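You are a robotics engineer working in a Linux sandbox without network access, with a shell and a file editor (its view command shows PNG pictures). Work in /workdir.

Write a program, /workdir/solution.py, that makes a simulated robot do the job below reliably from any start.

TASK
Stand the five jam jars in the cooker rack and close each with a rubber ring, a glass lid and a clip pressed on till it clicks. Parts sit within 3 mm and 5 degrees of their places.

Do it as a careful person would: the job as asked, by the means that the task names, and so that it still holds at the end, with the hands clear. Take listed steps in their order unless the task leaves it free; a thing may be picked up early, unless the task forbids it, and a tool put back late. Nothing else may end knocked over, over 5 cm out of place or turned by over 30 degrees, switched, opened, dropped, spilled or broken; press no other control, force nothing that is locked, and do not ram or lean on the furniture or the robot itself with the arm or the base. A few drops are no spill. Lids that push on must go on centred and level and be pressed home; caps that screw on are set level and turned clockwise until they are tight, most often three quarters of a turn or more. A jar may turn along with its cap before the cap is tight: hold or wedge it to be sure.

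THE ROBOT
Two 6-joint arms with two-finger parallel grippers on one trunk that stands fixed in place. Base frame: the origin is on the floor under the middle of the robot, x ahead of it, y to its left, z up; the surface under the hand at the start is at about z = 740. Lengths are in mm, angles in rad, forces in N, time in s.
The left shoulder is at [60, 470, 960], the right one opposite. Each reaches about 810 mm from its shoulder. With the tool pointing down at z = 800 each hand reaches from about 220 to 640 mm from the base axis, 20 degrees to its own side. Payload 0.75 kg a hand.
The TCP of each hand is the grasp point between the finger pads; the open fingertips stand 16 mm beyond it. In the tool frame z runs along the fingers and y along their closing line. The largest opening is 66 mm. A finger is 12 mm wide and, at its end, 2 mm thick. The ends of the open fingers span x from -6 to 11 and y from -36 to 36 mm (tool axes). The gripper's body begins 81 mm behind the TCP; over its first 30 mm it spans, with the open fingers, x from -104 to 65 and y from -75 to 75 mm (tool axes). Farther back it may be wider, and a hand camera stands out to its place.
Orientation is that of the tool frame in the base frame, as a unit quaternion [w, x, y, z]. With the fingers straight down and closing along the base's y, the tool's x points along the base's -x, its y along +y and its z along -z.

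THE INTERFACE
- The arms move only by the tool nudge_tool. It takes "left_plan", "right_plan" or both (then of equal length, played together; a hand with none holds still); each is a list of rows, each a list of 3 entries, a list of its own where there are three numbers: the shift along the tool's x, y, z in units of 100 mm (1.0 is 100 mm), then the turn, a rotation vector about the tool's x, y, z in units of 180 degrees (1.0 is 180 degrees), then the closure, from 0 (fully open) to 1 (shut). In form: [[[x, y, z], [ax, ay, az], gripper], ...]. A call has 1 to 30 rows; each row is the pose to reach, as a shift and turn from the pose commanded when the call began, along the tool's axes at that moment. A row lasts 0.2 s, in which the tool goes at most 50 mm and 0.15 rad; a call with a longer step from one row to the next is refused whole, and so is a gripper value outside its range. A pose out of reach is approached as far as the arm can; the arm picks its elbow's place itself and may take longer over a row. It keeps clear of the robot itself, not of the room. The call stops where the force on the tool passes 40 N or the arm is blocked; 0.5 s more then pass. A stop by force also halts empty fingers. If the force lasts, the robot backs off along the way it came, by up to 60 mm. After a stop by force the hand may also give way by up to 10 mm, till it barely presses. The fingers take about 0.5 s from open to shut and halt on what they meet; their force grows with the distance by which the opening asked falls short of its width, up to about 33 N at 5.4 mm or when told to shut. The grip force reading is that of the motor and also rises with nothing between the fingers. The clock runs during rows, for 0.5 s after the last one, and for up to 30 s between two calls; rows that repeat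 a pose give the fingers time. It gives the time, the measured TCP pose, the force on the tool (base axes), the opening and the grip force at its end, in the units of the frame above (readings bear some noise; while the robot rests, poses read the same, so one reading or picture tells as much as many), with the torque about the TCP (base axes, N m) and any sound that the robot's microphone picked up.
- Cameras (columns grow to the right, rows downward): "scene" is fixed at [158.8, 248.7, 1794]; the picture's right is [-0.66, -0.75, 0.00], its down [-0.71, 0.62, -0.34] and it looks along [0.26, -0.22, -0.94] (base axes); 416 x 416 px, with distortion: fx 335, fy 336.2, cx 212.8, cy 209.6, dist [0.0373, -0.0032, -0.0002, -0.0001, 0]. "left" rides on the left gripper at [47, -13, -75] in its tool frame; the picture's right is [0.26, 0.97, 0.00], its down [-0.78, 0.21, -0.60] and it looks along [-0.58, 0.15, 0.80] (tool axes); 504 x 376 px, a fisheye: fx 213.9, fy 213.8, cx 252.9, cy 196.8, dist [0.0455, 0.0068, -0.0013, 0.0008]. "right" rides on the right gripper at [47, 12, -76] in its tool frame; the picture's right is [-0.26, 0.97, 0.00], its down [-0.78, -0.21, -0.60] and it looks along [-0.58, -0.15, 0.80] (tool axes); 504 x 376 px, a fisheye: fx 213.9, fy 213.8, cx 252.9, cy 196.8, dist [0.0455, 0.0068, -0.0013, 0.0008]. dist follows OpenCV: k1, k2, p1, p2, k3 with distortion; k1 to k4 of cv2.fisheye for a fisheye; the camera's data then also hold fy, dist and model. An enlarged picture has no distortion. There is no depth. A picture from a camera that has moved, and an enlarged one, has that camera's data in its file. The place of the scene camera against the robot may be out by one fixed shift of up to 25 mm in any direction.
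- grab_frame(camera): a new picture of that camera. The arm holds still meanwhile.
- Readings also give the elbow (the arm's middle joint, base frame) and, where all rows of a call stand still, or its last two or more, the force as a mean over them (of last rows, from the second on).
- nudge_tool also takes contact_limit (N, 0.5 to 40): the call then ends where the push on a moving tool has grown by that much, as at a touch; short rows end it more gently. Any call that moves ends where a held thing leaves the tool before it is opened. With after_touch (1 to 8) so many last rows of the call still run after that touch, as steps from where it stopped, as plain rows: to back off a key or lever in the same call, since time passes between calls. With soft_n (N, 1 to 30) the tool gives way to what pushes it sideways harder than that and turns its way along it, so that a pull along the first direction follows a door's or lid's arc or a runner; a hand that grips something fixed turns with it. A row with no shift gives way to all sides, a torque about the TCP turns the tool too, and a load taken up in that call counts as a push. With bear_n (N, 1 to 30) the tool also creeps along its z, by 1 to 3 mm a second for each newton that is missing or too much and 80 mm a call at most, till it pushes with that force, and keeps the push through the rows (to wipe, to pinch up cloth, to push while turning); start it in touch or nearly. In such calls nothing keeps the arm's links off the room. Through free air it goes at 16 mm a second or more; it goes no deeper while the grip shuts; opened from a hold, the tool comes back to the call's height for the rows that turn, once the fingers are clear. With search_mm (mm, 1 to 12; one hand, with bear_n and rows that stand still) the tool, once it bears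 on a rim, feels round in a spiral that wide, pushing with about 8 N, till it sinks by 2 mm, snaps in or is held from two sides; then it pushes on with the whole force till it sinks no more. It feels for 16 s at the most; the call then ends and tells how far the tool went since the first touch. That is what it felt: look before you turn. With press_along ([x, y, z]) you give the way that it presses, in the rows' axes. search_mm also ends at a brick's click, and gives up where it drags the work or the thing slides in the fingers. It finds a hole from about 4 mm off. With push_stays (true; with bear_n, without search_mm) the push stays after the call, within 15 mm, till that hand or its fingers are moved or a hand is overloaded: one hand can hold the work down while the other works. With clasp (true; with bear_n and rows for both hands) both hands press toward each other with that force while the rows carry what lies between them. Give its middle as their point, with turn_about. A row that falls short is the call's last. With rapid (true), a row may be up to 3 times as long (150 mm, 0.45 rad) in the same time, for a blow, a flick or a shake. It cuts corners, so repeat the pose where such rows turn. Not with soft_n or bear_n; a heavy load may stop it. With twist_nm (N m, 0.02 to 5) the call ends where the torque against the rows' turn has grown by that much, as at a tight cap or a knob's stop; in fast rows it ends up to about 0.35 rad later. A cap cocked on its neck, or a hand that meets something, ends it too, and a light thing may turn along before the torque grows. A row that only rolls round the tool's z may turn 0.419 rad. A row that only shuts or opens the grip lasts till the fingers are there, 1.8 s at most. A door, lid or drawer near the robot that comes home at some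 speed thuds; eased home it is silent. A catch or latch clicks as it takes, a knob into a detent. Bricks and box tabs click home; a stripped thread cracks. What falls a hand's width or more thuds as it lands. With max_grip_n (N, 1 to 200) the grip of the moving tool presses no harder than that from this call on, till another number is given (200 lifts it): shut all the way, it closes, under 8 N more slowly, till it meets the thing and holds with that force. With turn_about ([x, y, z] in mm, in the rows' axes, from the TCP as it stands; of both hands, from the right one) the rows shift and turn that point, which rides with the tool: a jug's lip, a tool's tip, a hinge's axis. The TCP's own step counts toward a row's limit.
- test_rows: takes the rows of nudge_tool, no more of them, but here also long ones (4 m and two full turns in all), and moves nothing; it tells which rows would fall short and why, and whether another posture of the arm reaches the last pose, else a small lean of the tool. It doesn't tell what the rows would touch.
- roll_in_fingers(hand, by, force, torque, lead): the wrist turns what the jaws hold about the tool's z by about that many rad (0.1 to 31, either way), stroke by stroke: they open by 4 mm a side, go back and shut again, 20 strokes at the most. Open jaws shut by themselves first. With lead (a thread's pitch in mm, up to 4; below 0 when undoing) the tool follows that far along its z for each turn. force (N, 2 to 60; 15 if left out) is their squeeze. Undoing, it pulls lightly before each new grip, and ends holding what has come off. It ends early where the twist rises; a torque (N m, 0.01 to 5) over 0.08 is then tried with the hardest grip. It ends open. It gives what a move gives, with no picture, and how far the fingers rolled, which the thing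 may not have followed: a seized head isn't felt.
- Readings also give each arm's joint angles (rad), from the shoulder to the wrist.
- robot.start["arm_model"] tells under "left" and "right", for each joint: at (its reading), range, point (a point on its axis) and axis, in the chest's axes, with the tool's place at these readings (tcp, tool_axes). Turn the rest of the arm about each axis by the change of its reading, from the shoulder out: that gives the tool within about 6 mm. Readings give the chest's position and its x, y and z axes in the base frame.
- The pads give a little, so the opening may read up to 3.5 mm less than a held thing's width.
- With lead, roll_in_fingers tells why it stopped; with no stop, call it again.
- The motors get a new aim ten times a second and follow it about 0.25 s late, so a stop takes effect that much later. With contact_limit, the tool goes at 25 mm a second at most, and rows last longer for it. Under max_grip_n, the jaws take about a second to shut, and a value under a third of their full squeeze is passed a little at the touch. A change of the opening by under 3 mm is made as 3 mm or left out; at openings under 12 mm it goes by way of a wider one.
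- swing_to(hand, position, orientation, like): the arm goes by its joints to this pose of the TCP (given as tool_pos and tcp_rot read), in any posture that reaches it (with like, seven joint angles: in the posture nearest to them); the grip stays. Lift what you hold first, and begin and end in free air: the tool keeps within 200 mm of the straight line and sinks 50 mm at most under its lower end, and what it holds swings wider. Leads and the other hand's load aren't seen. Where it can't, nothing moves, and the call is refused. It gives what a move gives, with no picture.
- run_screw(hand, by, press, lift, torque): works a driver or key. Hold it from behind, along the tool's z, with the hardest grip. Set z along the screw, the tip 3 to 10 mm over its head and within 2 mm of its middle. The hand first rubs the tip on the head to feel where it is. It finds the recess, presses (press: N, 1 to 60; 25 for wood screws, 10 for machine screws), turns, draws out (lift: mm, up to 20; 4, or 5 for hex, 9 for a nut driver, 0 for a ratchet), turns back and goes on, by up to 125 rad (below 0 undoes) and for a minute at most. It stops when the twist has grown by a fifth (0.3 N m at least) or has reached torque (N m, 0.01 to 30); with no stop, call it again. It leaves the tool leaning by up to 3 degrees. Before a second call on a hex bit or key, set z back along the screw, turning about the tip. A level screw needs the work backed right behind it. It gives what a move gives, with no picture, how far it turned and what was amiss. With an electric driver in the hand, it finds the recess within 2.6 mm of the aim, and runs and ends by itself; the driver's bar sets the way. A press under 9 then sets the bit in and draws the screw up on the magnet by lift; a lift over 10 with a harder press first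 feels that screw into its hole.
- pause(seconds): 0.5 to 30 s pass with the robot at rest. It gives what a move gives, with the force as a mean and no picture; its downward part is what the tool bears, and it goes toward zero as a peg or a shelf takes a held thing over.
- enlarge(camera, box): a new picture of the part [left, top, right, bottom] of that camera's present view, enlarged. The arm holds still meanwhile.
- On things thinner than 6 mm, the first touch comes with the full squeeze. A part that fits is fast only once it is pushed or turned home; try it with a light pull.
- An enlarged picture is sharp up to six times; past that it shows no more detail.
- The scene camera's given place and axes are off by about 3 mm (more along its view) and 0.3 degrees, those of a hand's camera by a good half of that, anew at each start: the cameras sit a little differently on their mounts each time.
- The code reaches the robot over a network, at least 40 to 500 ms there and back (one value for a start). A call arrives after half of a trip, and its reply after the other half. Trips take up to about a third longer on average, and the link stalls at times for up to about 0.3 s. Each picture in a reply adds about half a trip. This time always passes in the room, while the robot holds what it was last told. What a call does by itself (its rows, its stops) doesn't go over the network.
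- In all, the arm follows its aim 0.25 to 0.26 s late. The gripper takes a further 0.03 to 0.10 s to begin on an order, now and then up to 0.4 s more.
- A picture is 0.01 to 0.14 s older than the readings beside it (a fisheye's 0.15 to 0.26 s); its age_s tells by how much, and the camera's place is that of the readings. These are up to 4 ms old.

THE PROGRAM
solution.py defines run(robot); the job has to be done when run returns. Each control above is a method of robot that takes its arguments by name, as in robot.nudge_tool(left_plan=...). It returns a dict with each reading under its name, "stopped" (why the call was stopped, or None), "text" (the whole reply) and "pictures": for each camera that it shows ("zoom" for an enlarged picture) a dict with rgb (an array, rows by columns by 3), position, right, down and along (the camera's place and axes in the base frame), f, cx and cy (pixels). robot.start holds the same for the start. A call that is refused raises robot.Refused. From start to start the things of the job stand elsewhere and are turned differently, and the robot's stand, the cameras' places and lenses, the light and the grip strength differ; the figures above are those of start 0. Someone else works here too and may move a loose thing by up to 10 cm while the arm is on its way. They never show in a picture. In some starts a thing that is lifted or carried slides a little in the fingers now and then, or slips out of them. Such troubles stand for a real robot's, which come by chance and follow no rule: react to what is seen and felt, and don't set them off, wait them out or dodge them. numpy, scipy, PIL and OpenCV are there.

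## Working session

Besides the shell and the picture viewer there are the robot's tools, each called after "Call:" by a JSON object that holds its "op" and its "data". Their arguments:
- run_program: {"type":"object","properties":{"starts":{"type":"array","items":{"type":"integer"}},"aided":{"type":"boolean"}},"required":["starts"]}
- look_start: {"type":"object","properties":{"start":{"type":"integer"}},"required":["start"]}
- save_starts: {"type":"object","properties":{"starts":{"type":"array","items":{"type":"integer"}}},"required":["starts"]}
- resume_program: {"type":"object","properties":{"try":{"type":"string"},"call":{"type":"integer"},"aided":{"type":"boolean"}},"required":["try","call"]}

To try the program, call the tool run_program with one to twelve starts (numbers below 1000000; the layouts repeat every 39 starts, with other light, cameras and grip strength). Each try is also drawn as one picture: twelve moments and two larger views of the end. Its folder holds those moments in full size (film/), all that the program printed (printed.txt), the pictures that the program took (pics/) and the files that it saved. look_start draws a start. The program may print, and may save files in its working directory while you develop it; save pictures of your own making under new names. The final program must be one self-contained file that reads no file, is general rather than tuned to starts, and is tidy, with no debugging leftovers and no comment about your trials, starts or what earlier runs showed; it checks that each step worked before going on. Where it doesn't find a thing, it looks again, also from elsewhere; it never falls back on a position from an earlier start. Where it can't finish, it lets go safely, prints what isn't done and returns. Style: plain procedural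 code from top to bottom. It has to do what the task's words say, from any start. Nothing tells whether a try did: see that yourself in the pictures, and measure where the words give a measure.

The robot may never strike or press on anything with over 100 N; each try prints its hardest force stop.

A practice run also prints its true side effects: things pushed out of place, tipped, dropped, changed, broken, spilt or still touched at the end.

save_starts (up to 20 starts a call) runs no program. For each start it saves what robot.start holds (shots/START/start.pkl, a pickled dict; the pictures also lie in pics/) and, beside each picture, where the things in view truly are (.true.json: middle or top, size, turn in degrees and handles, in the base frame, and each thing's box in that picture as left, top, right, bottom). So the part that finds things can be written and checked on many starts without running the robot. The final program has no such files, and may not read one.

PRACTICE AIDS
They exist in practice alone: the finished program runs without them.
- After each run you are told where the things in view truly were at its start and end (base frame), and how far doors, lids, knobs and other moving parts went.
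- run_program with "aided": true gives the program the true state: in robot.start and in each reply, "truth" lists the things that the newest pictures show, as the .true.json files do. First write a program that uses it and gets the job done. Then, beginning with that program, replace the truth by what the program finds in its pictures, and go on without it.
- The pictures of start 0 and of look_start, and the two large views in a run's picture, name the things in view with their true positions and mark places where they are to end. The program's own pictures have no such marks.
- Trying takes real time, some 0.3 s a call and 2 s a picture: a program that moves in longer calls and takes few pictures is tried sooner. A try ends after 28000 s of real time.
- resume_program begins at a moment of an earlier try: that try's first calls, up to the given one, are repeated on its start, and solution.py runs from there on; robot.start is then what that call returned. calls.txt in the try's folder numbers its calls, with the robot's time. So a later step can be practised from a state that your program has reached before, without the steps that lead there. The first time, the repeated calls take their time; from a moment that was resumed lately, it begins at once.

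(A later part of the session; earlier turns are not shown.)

```bash
cd /workdir && cat src/e_plan.py
```

```text
# ---------------------------------------------------------------- choosing a hand, a hold and a way

YAWS = np.radians(np.arange(0, 360, 15))
SUMS = (np.arange(24)[:, None] + np.arange(24)) % 24
LEANS = ((8, 0.3), (20, 0.0), (32, 0.2), (43, 0.6), (53, 1.5))
FINGERTIP = np.array([[-1.35, 0, 16], [9, 0, 16]])
HOVER = 45.0
RELAY_COST = 3.0
ASTRIDE = np.array([7.0, 0, 0]), rot_y(-np.pi / 2)
TIPPED = {kind: [(height * UP, rot_y(side * angle)) for side in (-1, 1)] for kind, height, angle in (("lid", 42, 2.0), ("clip", 14, 0.9))}
TAB_HOLD = 26.4
ONE_TURN = np.where(YAWS == 0, 0, np.inf)


def tips_at(point, axes):
    """The tool pose with these axes whose fingertips stand on both sides of a point and reach down to its height."""
    place = point - axes @ [3.85 - 4.1 * np.clip(axes[2, 0] / 0.48, -1, 1), 0, 16]
    return place + (point[2] - placed((place, axes), FINGERTIP)[:, 2].min()) * UP, axes


def new_hold(pose, gap, widths, cost, pinch=None):
    """A tool pose in a part's frame, the opening before and on the part, the cost by turn about the part, and any point pinched."""
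    return dict(pose=pose, gap=gap, widths=widths, cost=cost + 0 * YAWS, pinch=pinch)


def by_the_tab(azimuth, lean, depth, cost):
    """A hold on the edges of a ring's tab, at its root, where it is widest; the inner corners reach this far below it."""
    axes = aim(azimuth, np.radians(lean))
    corner, higher = finger_points(0)[[0, 4] if azimuth else [2, 6]] @ axes.T
    overhang = max(0, (corner[0] - higher[0]) / (higher[2] - corner[2])) * (depth + 2)
    return new_hold((np.array([TAB_HOLD + overhang, 0, -depth]) - corner, axes), 32, (8, 15.5), cost + ONE_TURN)


def pinches(point, wall, widths, cost):
    """Holds on a wall that runs this way through a point; they serve to move a part, not to fit it."""
    return [new_hold(tips_at(point, aim(azimuth, np.radians(lean))), 17, widths, cost + extra, point)
            for azimuth in (wall, wall + np.pi) for lean, extra in LEANS + ((48, 1.0), (60, 2.0), (67, 2.5))]


def holds_of(kind):
    """Glass is taken across from any side. A ring stays round only when held by its tab. A clip is fitted by its legs."""
    if kind == "ring":
        holds = [by_the_tab(np.pi, lean, min(2.7, 8 - 10.35 * np.sin(np.radians(lean))), cost) for lean, cost in LEANS]
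        holds += [by_the_tab(np.pi, lean, 2, 2.0) for lean in (0, -12)]
        holds += [by_the_tab(0.0, lean, 2, 2.0 + cost) for lean, cost in LEANS]
        return holds + pinches(np.array([24.6, 0, -2]), np.pi / 2, (0.5, 10), np.where(np.cos(YAWS) < 0.8, 2.0, np.inf))
    if kind == "clip":
        axes = aim(0.0, np.radians(-40))
        holds = [new_hold((np.array([-6.0, 0, 6]) - axes @ FINGERTIP.mean(0), axes), 66, (58, 64), ONE_TURN)]
        for a, b in ((CLIP_LINE[k], CLIP_LINE[k + 1]) for k in (2, 4, 5, 6, 8)):
            holds += pinches(at_height((a + b) / 2, 7), heading(b - a), (0.5, 4), 0.3 + ONE_TURN)
        return holds
    return [new_hold(tips_at((48 if kind == "jar" else 2) * UP, aim(0.0, np.radians(lean))), 66, (52, 58), cost) for lean, cost in LEANS]


HOLDS = {kind: holds_of(kind) for kind in KINDS}


def tool_for(frames, hold):
    """The tool's pose on a part in this frame, or in each of many; on a part that leans, a pinch stays upright and goes deeper."""
    if hold["pinch"] is not None:
        axes, deeper = rot_z(heading(frames[1][..., 0])), np.minimum(10 * apart(frames[1][..., 2], 0 * UP), 3)
        frames = frames[0] + (frames[1] - axes) @ hold["pinch"] - deeper[..., None] * UP, axes
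    return composed(frames, hold["pose"])


def reach_cost(hand, poses):
    """How awkward it is for the arm to come down to each pose; infinite where it cannot."""
    q = joints_to_reach(hand, poses, rounds=2)
    margin = joint_margin(hand, q)
    for higher in (raised(poses, HOVER), overhead(hand, poses)) if margin.max() > 0 else ():
        there = joints_to_reach(hand, higher, q, rounds=2)
        margin = np.where((joint_margin(hand, there) > 0) & (abs(there - q)[[3, 5]].max(0) < 0.9), margin, -1)
    return np.where(margin > 0, 4.4 * np.exp(-margin / 0.08) + 0.3 * q[3] ** 2 + 0.03 * q[5] ** 2, np.inf)


def strain(holds, frames, cylinders):
    """Costs by hand, hold and frame of having the tool at a part that lies in each of these frames; grazing something is a last resort."""
    poses = [tool_for(frames, hold) for hold in holds]
    room = np.array([clearance(pose, hand_points(hold["gap"]), cylinders) - 2 for pose, hold in zip(poses, holds)])
    poses = tuple(np.concatenate(part) for part in zip(*poses))
    reach = np.array([reach_cost(hand, poses).reshape(room.shape) for hand in SIDE])
    if any(hold["gap"] < 66 for hold in holds):
        reach += 2.0 * (clearance(raised(poses, HOVER), finger_points(66), cylinders).reshape(room.shape) < 3)
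    return reach + np.select([room > 0, room > -5], [4 * np.exp(-abs(room) / 5), 14 - 3 * room], np.inf)


def hover_over(pose):
    """The lowest of a few heights over a pose at which the fingers can be wide open."""
    heights = HOVER + np.arange(0, 80, 15)
    room = clearance((pose[0] + np.outer(heights, UP), pose[1]), finger_points(66), obstacles())
    return heights[np.argmax(np.r_[room[:-1], np.inf] > 3)]


def turned_round(pose, turns=YAWS):
    axes = pose[1] @ rot_z(turns)
    return pose[0] + 0 * axes[..., 0], axes


def seat_of(kind, stack):
    """The frames, by yaw, that a part may have on a stack."""
    return composed(turned_round((at_height(stack["place"], SEAT[kind]), np.eye(3))), ASTRIDE if kind == "clip" else LEVEL)


def tab_cost(angle):
    """The cost of a clip whose legs stand square to this angle from a ring's tab."""
    gap = np.degrees(np.arcsin(abs(np.cos(angle))))
    return np.where(gap < 32, np.inf, 0.5 * (gap < 48))


def seat_costs(kind, stack, holds):
    """Costs by hand, hold, the hold's turn about the part, and yaw of putting a part on a stack."""
    cylinders, fitting = obstacles(stack["place"]), [hold for hold in holds if hold["pinch"] is None]
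    costs = np.full((2, len(holds), 24, 24), np.inf)
    costs[:, :len(fitting)] = strain(fitting, seat_of(kind, stack), cylinders)[..., SUMS]
    if kind == "clip":
        costs += tab_cost(YAWS - stack["tab"])
    if kind == "ring":
        for_clip = strain(HOLDS["clip"][:1], seat_of("clip", stack), cylinders)[:, 0, SUMS] + tab_cost(YAWS)[:, None]
        for_clip = np.minimum(for_clip.min(1), 8).sum(0)
        costs += for_clip - for_clip.min()
    return costs


def pick_costs(part, cylinders):
    """Costs by hand, hold and turn of taking a part; a ring that lies round a stand or a jar's neck leaves no room for a pinch."""
    holds, necks = HOLDS[part["kind"]], MAP["stands"] + [stack["place"] for stack in STACKS if stack["done"] in (1, 2)]
    snug = part["kind"] == "ring" and any(apart(part["pose"][0], neck) < 8 for neck in necks)
    return strain(holds, turned_round(part["pose"]), cylinders) + [hold["cost"] + (np.inf if snug and hold["pinch"] is not None else 0) for hold in holds]


def free_spots():
    """Places on the bare table near the robot, well clear of everything."""
    spots, cylinders = CELLS[::4, ::4][MAP["room"][::4, ::4] > 44], np.vstack([obstacles(), (*RACK["centre"][:2], PLATE_RADIUS, PLATE)])
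    spots = spots[((apart(spots[:, None], cylinders) - cylinders[:, 2]).min(1) > 46) & (spots[:, 0] < 520) & (abs(spots[:, 1]) < 420)]
    chosen = []
    for place in sorted(spots, key=lambda place: abs(place[1]) + 0.5 * abs(place[0] - 330)):
        if all(apart(place, other) > 25 + 2 * len(chosen) for other in chosen):
            chosen.append(place)
    return chosen


def cheapest(parts, picks, ends, tries=0):
    """The cheapest move of one of the parts to one of the ends, each given as (costs, frames, stack); varied after many tries."""
    totals = np.array(picks)[:, None] + np.array([costs.min(-1) for costs, _, _ in ends])
    totals += np.random.default_rng(tries).uniform(0, max(0, tries - 3), (len(parts), 1) + totals.shape[2:4] + (1,))
    p, e, h, f, o = np.unravel_index(totals.argmin(), totals.shape)
    (costs, frames, stack), kind = ends[e], parts[p]["kind"]
    y = costs[h, f, o].argmin()
    return dict(cost=totals.min(), part=parts[p], kind=kind, hand=list(SIDE)[h], hold=HOLDS[kind][f], turn=YAWS[o],
                stack=stack, end=(frames[0][y], frames[1][y]))


def plan_move(parts, stack, directly=True):
    """The next move that brings one of the parts to a stack: directly, or to a place from where that goes well.

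    Such a place is a free spot on the table or, for a ring, another open jar.
    """
    kind = parts[0]["kind"]
    holds = HOLDS[kind]
    picks = [pick_costs(part, obstacles(middle_of(part))) for part in parts]
    seat = seat_costs(kind, stack, holds)
    ends = [(seat if directly else seat + np.inf, seat_of(kind, stack), stack)]
    onward = (seat.min(-1) + [hold["cost"] for hold in holds])[..., None]
    if max(onward.min(), np.min(picks)) < np.inf and cheapest(parts, picks, ends)["cost"] > RELAY_COST + np.min(picks) + onward.min():
        frames = [turned_round((place, np.eye(3))) for place in free_spots()]
        relays = [(strain(holds, at, obstacles())[..., SUMS], at, None) for at in frames]
        for jar in STACKS if kind == "ring" else ():
            if jar["done"] == 1 and jar is not stack and not parts_at(jar):
                relays.append((seat_costs(kind, jar, holds), seat_of(kind, jar), jar))
        for costs, frames, jar in relays:
            worth = np.minimum((costs + onward).min((0, 1, 2)), onward.min() + 12)
            ends.append((costs + worth + RELAY_COST, frames, jar))
    move = cheapest(parts, picks, ends, stack["tries"])
    return move if move["cost"] < np.inf else None


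def upset_holds(kind, upset):
    """Holds on a part that lies the wrong way: glass is taken across, a clip anyhow by its arch or a leg, whichever is up."""
    azimuths, gap, widths = np.radians([0, 180]), 66, (42, 58)
    points = placed(upset, [57 * UP, 30 * UP, 13 * UP]) - 9 * UP if kind == "jar" else [2 * UP]
    if kind == "clip":
        azimuths, gap, widths = np.radians(np.r_[30:151:30, 210:331:30]), 32, (0.5, 22)
        points = placed(upset, [[12.5, 0, 7], [-18, 29.4, 7], [-18, -29.4, 7]]) - 7 * UP
        points = points[points[:, 2] > points[:, 2].max() - 2]
    return [new_hold(composed(inverted(upset), tips_at(point, aim(azimuth, lean))), gap, widths, 0.0)
            for point in points for azimuth in azimuths for lean in np.radians(np.arange(-50, 61, 10))]


def plan_righting(part):
    """The move that rights a part on a free spot: a jar is stood up; a clip or a lid is tipped past its edge and let go.

    A jar that the arm cannot stand up at once is laid there, turned so that it can.
    """
    kind = part["kind"]
    turns = {"jar": np.array([0, -0.25, 0.25, -0.5, 0.5]), "lid": YAWS, "clip": YAWS[:1]}[kind]
    upset = max(UPSETS.get(kind, [LEVEL]), key=lambda upset: upset[1][2] @ part["pose"][1][2])
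    holds, ends = upset_holds(kind, upset), []
    picks = strain(holds, turned_round(part["pose"], turns), obstacles(middle_of(part))) + 4 * abs(turns) * (kind == "jar")
    easiest = np.argsort(picks.min((0, 2)))[:66]
    holds, picks = [holds[k] for k in easiest], picks[:, easiest]
    for place in free_spots():
        for righted in [composed(tipped, upset) for tipped in TIPPED[kind]] if kind in TIPPED else [LEVEL]:
            frames = composed(turned_round((place, np.eye(3))), righted)
            ends.append((strain(holds, frames, obstacles()), frames))
        if kind == "jar":
            frames = composed(turned_round((place, np.eye(3))), upset)
            costs = strain(holds, frames, obstacles())
            ends.append((costs + (costs + ends[-1][0].min(2, keepdims=True)).min((0, 1)) + RELAY_COST, frames))
    totals = np.array([picks[..., None] + costs[:, :, None] for costs, _ in ends])
    if not np.isfinite(totals).any():
        return None
    e, h, f, o, y = np.unravel_index(totals.argmin(), totals.shape)
    return dict(cost=totals.min(), part=part, kind=kind, hand=list(SIDE)[h], hold=holds[f], turn=turns[o], stack=None,
                end=turned_round((ends[e][1][0][y], ends[e][1][1][y]), -turns[o]))


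def in_the_racks_lee(part):
    """Whether a part will be much harder to take once the rack is full."""
    empty, full = (np.array(rack_cylinders([count] * len(STACKS))) for count in (0, len(KINDS)))
    return pick_costs(part, full).min() > pick_costs(part, empty).min() + RELAY_COST
```

```bash
cd /workdir && cat src/f_job.py
```

```text
# ---------------------------------------------------------------- taking and putting

UNDER = {"jar": "socket", "ring": "jar", "lid": "ring", "clip": "lid"}
ENTRY = {"jar": 19, "ring": 20, "lid": 8, "clip": 29}
STIFFNESS = np.array([330, 330, 330, 100, 140, 40])
PADS = FINGERTIP.mean(0) - 4 * UP, np.eye(3)
SLIDES = [np.array([x, 0, z, 0, pitch, 0]) for x in (0, -4, 4) for z in (0, 5) for pitch in (0, -0.25, 0.25)]
TAB_TAPER = 0.4
TAB_GAP = 12.6 + TAB_TAPER * (27.1 - TAB_HOLD)


def lowest_tip(pose):
    return placed(pose, FINGERTIP)[:, 2].min()


def angle_between(a, b):
    return np.linalg.norm(turn_vector(a[1] @ b[1].T))


def in_hand(view, move, held):
    """A held part's pose in the tool frame as the picture shows it, or None; it may have slid or swung between the pads.

    The fingers hide most of a ring, but their opening tells where on its tapered tab they are; it levels itself on the jar.
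    """
    kind, hand = move["kind"], move["hand"]
    if kind == "ring":
        held = composed(held, (np.array([(ARM[hand]["gap"] - move["grip"]) / TAB_TAPER, 0, 0]), np.eye(3)))
        move["grip"] = ARM[hand]["gap"]
    tool, between, fits = tool_of(view, hand), composed(inverted(PADS), held), []
    points, along = solid_outline(kind, placed(inverted(composed(tool, held)), view["place"]))
    outline, pads = (placed(between, points), along @ between[1].T), composed(tool, PADS)
    for slide in SLIDES[:1] if kind == "ring" else SLIDES:
        spread = [2, 1.5, 0.5, 0.02, 0.02, 0.04] if kind == "ring" else [2.5, 2, 2.5, 0.02, 0.12 if fits else 0.03, 0.04]
        pose, quality = fit_outline(view, outline, moved(pads, slide), spread)
        fits.append((quality - 0.008 * np.linalg.norm(pose[0] - pads[0]) - 0.1 * angle_between(pose, pads) - 0.04 * bool(fits), pose))
    score, pose = max(fits, key=lambda fit: fit[0])
    note(view, "held" if pose is fits[0][1] else "HELD WIDE", kind, composed(pose, between), score, composed(tool, held))  #dev
    if score < 0.3:
        return held if kind == "ring" else None
    return composed(inverted(tool), composed(pose, between))


def is_gripping(move):
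    low, high = move["hold"]["widths"]
    return low < ARM[move["hand"]]["gap"] < high


def rise(robot, hand, height):
    return true_pose(hand)[0][2] > OVERHEAD - 30 or follow(robot, hand, [raised(true_pose(hand), height)], 8)


def ease_off(robot, hand):
    """Take the command back to where the hand is, so that it no longer bears on anything."""
    arm = ARM[hand]
    rest = tool_at(hand, arm["q"] + lag_for(hand, arm["q"], 0))
    send(robot, hand, [blend(arm["sent"], rest, part) for part in (0.35, 0.7, 1, 1)])


def let_go(robot, move):
    """Open the fingers, lift them clear and open them all the way."""
    hand = move["hand"]
    set_gap(robot, hand, move["hold"]["gap"])
    ARM[hand]["load"] = np.zeros((0, 3))
    rise(robot, hand, hover_over(true_pose(hand)))
    if move["hold"]["gap"] < 66:
        set_gap(robot, hand, 66)


def take(robot, move):
    """Shut the fingers on a part; gives its pose in the tool frame, or None with the hand open and clear."""
    hand, kind, part, hold = move["hand"], move["kind"], move["part"], move["hold"]
    planned = tool_for(turned_round(part["pose"], move["turn"]), hold)
    if not (make_way_for(robot, hand) and travel(robot, hand, raised(planned, hover_over(planned)), joints_to_reach(hand, planned))):
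        return None
    forget(part)
    pose = sight(robot, hand, kind, part["pose"])
    if pose is None:
        return None
    part.update(pose=pose, quality=2.0, seated=False)
    PARTS.append(part)
    goal = tool_for(turned_round(pose, move["turn"]), hold)
    if apart(goal[0], planned[0]) > 10 or angle_between(goal, planned) > 0.25:
        return None
    if hold["gap"] < 66:
        set_gap(robot, hand, hold["gap"])
    entry = np.clip(pose[0][2] + min(HEIGHT[kind], FLANGE) + 3 - lowest_tip(goal), 7, 22)
    if lower(robot, hand, goal, entry, FINGERTIP.mean(0)):
        if apart(true_pose(hand)[0], goal[0]) > 2.5:
            follow(robot, hand, [goal], 4, touching=True)
        if ARM[hand]["force"][2] > 15:
            ease_off(robot, hand)
        set_gap(robot, hand, 0)
        move["grip"] = TAB_GAP - TAB_TAPER * (placed(true_pose(hand), PADS[0]) - placed(goal, PADS[0])) @ pose[1][:, 0]
        forget(part)
        say("grip", kind, ARM[hand]["gap"], "miss", true_pose(hand)[0] - goal[0], "F", ARM[hand]["force"], move["grip"])  #dev
        if is_gripping(move):
            return composed(inverted(true_pose(hand)), pose)
    say("NOT GRIPPED", true_pose(hand)[0] - goal[0], "F", ARM[hand]["force"])  #dev
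    let_go(robot, move)
    return None


def has_snapped():
    return any("snap" in sound or "click" in sound for sound in HEARD)


def press(robot, hand, point):
    """Push straight down through a point of the tool, harder and harder till something snaps; then ease off."""
    arm = ARM[hand]
    heights = composed(tool_at(hand, arm["q"][:, None] + 1e-4 * np.eye(6, 7), arm["faults"]), (point, np.eye(3)))[0][:, 2]
    torques = (heights[6] - heights[:6]) / 0.1
    start = joints_for(hand, arm["sent"], arm["q"])
    p0 = true_pose(hand)  #dev
    for force in range(6, 48, 4):
        if has_snapped() or send(robot, hand, [tool_at(hand, start + force * torques / STIFFNESS)] * 3)["stopped"]:
            break
        if has_snapped() or force > 40: say("press", force, "F", arm["force"], "moved", placed(true_pose(hand), point) - placed(p0, point), np.degrees(angle_between(p0, true_pose(hand))), HEARD)  #dev
    ease_off(robot, hand)
    return has_snapped()


def come_over(robot, move, goal, height):
    """Carry the held part to this height over a pose of the tool; False if it is no longer in the fingers as it was taken."""
    hand = move["hand"]
    return is_gripping(move) and travel(robot, hand, raised(goal, height), joints_to_reach(hand, goal)) and is_gripping(move)


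def fit_on(robot, move, held):
    """Bring a held part down on its stack, and press a clip home; gives the part's pose there, or None."""
    hand, kind, stack, end = move["hand"], move["kind"], move["stack"], move["end"]
    below = at_height(stack["place"], SEAT[UNDER[kind]]), np.eye(3)
    for _ in range(3):
        if not come_over(robot, move, composed(end, inverted(held)), ENTRY[kind] + 27):
            return None
        points = placed(composed(true_pose(hand), held), outline_of(kind)[0])
        view = look(robot, hand, np.vstack([points, placed(below, outline_of(UNDER[kind])[0])]), 20)
        held, before = in_hand(view, move, held), held
        seen, quality = fit_outline(view, outline_of(UNDER[kind]), below, [4, 4, 1.5 * (kind in ("lid", "clip")), 0, 0, 0])
        note(view, "under", UNDER[kind], seen, quality, below)  #dev
        if kind == "lid" and not stack["reopened"] and rubber_share(view, seen) < 0.2:
            say("RING GONE")  #dev
            stack.update(done=1, reopened=True)
            return None
        if held is None or quality < 0.3:
            return None
        if angle_between(held, before) > 0.1:
            costs = seat_costs(kind, stack, [dict(move["hold"], pose=inverted(held))])[list(SIDE).index(hand), 0, 0]
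            if costs.min() == np.inf:
                return None
            end = tuple(part[costs.argmin()] for part in seat_of(kind, stack))
            continue
        there = end[0] + seen[0] - below[0], end[1]
        goal = raised(composed(there, inverted(held)), 1.5 if kind == "ring" else -1.0)
        point = placed(held, [-15, 0, 7] if kind == "clip" else 0 * UP)
        HEARD.clear()
        down = lower(robot, hand, goal, ENTRY[kind], point)
        say("down", down, "miss", placed(true_pose(hand), point) - placed(goal, point), "F", ARM[hand]["force"], ARM[hand]["gap"])  #dev
        if down and (kind != "clip" or press(robot, hand, point)):
            return there
        move["part"]["misfits"] += 1
        rise(robot, hand, 32)
    return None


def set_down(robot, move, goal):
    """Lower a held part to where it can rest; one that has slid down or hangs in a pinch gets there earlier."""
    hand = move["hand"]
    if not travel(robot, hand, raised(goal, HOVER), joints_to_reach(hand, goal)):
        return False
    lower(robot, hand, goal, 12, FINGERTIP.mean(0))
    return ARM[hand]["gap"] > 0.4 and (move["hold"]["pinch"] is not None or true_pose(hand)[0][2] < goal[0][2] + 20)


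def clip_in_place(robot, hand, end):
    """Whether a picture shows a clip astride the lid as planned."""
    view = look(robot, hand, placed(end, outline_of("clip")[0]), 35)
    pose, quality = fit_part(view, "clip", end, [3, 3, 3, 0.1, 0.1, 0.1])
    note(view, "left", "clip", pose, quality, end)  #dev
    return quality > 0.65 and np.linalg.norm(pose[0] - end[0]) < 6


def is_seated(kind, pose, end):
    return abs(pose[0][2] - end[0][2]) < 2.5 and apart(pose[0], end[0]) < (6 if kind == "jar" else 3.5) and pose[1][2, 2] > np.cos(0.07)


def carry_out(robot, move):
    """Make one move and look at the result; False if it did not work. A part that will not go on is put back."""
    hand, kind, part, stack = move["hand"], move["kind"], move["part"], move["stack"]
    TAG[0] = kind  #dev
    say("MOVE", kind, hand, round(np.degrees(np.arcsin(-move["hold"]["pose"][1][2, 0]))), move["hold"]["gap"], move["cost"], move["part"]["pose"][0], "->", move["end"][0], "seat" if stack else "relay")  #dev
    held = take(robot, move)
    if held is None:
        return False
    taken_at, end = true_pose(hand), None
    ARM[hand]["load"] = placed(held, circle(0 * UP, 34, 8))
    rise(robot, hand, 32)
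    if stack:
        end = fit_on(robot, move, held)
    elif is_gripping(move) and set_down(robot, move, tool_for(turned_round(move["end"], move["turn"]), move["hold"])):
        end = move["end"]
    worked = end is not None
    if not worked: say("PUT FAILED", ARM[hand]["gap"])  #dev
    if not worked and ARM[hand]["gap"] > 0.4 and set_down(robot, move, taken_at):
        end = part["pose"]
    let_go(robot, move)
    if end is None:
        return False
    snapped = worked and kind == "clip" and stack is not None
    if snapped:
        pose = end if clip_in_place(robot, hand, end) else None
    else:
        pose = sight(robot, hand, kind, end)
    if pose is not None:
        seated = snapped or (worked and kind != "clip" and is_seated(kind, pose, end))
        if worked:
            part["misfits"] = part["misfits"] + (not seated) if stack else 0
        remember(kind, pose, 2.0, seated, part["misfits"])
    return worked and pose is not None


# ---------------------------------------------------------------- the job

MOST_TRIES = 9


def get_bearings(robot):
    """Find the rack and learn on it how both arms and their fingers differ from their readings."""
    park(robot, "right")
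    park(robot, "left")
    first = find_rack(robot)
    if first is None:
        return False
    for hand in sorted(SIDE, key=lambda hand: hand != first):
        calibrated = calibrate(robot, hand)
        park(robot, hand)
        say("calibrated", hand, len(ARM[hand]["located"]))  #dev
        if not calibrated:
            return False
        ARM[hand]["balance"] = white_balance(ARM[hand]["views"])
        measure_fingers(robot, hand)
    find_handles(ARM["left"]["views"] + ARM["right"]["views"])
    STACKS[:] = [dict(place=place, done=0, tab=0.0, tries=0, reopened=False) for place in on_rack(SOCKETS)]
    return True


def search(robot, kinds, near):
    """Go over the table from new vantages, the nearest first, for as long as a part of these kinds is missing."""
    for shift, swivel in ((80, 0.5), (0, 0.0), (-60, -0.5)):
        survey(robot, sorted(patches(shift), key=lambda centre: apart(centre, near) // 200), swivel, kinds)


def map_table(robot):
    """Look over the whole table, and note afresh where the card, the board and the rings on it are."""
    TAG[0] = "survey"  #dev
    MAP["bare"][:] = False
    PARTS[:] = [part for part in PARTS if not is_on_the_board(part)]
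    survey(robot, patches())
    map_large_things()
    drop_false_parts()
    say("missing", [missing(kind) for kind in KINDS], RACK)  #dev
    search(robot, KINDS, RACK["centre"])
    map_large_things()


def look_again(robot, kind, places, stack=None):
    """After a move has failed: see whether the rack has shifted, what stands on it, and where a lost part lies."""
    TAG[0] = "again"  #dev
    places = [at_height(place, TABLE) for place in places]
    survey(robot, places[:1] + [place for place in places if apart(place, places[0]) > 100], 0.0, [kind])
    view = look_over(robot, RACK["centre"])
    if view is not None:
        follow_rack(view)
        if kind == "ring" and missing(kind) > 0:
            note_stray_ring(robot, view, RACK["centre"])
        if stack and kind != "clip" and missing(kind) > 0 and not parts_at(stack):
            seat = at_height(stack["place"], SEAT[kind]), np.eye(3)
            pose = locate(view, kind, seat)
            if pose is not None:
                remember(kind, pose, 1.0, is_seated(kind, pose, seat))
    search(robot, [kind], places[-1])


def attempt(robot, move):
    if not carry_out(robot, move):
        look_again(robot, move["kind"], [move["part"]["pose"][0], true_pose(move["hand"])[0]], move["stack"])


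def is_wrong_way_up(part):
    """A lid on its back looks much as it should, but will not go on."""
    return part["misfits"] >= 3 if part["kind"] == "lid" else is_upset(part["kind"], part["pose"])


def next_move(parts, stack):
    upright = [part for part in parts if not is_wrong_way_up(part)]
    return next(filter(None, map(plan_righting, filter(is_wrong_way_up, parts))), None) or (plan_move(upright, stack) if upright else None)


def work_on(robot, stack):
    """Take one step toward the next part of a stack; one that lies astray in the rack is used first."""
    kind = KINDS[stack["done"]]
    here = [part for part in parts_at(stack) if part["kind"] == kind]
    for part in here:
        if part["seated"]:
            forget(part)
            stack.update(done=stack["done"] + 1, tries=0, place=at_height(part["pose"][0], PLATE) if kind != "clip" else stack["place"])
            if kind == "ring":
                stack["tab"] = heading(part["pose"][1][:, 0])
            return
    stack["tries"] += 1
    if board_has_moved():
        say("BOARD MOVED")  #dev
        return map_table(robot)
    parts = here or [part for part in PARTS if part["kind"] == kind]
    strays = [part for part in parts if not part["seated"] and apart(part["pose"][0], RACK["centre"]) < PLATE_RADIUS + 10]
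    move = next_move(strays, stack) or next_move(parts, stack)
    if move is not None:
        return attempt(robot, move)
    say("NO MOVE", kind, [part["pose"][0] for part in parts])  #dev
    for part in parts:
        forget(part)
    look_again(robot, kind, [part["pose"][0] for part in parts] or [stack["place"]], stack)
    stack["tries"] += MOST_TRIES // 2 if any(part["kind"] == kind for part in PARTS) else MOST_TRIES


def precedence(stack):
    """All jars, then all rings, lids and clips; each time first the stack that the others would be in the way of."""
    return stack["done"], (1, -1, -1, 0)[stack["done"]] * stack["place"][1] - stack["place"][0]


def fill_rack(robot):
    """Clear the rack's surroundings, then build the stacks; one that was given up gets a second round at the end."""
    for part in PARTS[:]:
        move = plan_move([part], STACKS[0], directly=False) if in_the_racks_lee(part) else None
        if move is not None:
            attempt(robot, move)
    for _ in range(2):
        while unfinished := [stack for stack in STACKS if stack["done"] < len(KINDS) and stack["tries"] < MOST_TRIES]:
            if len({stack["done"] for stack in STACKS}) == 1 and not any(stack["tries"] for stack in STACKS): keep()  #dev
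            work_on(robot, min(unfinished, key=precedence))
        for stack in STACKS:
            stack["tries"] = 0


def run(robot):
    set_up_arms(robot)
    if get_bearings(robot):
        map_table(robot)
        keep()  #dev
        fill_rack(robot)
    else:
        print("Not done: the cooker rack could not be found and measured, so nothing was moved.")
    for hand in SIDE:
        park(robot, hand)
    for stack in STACKS:
        if stack["done"] < len(KINDS):
            print("Not done: the place near x %.0f, y %.0f lacks its %s." % (*stack["place"][:2], ", ".join(KINDS[stack["done"]:])))
```

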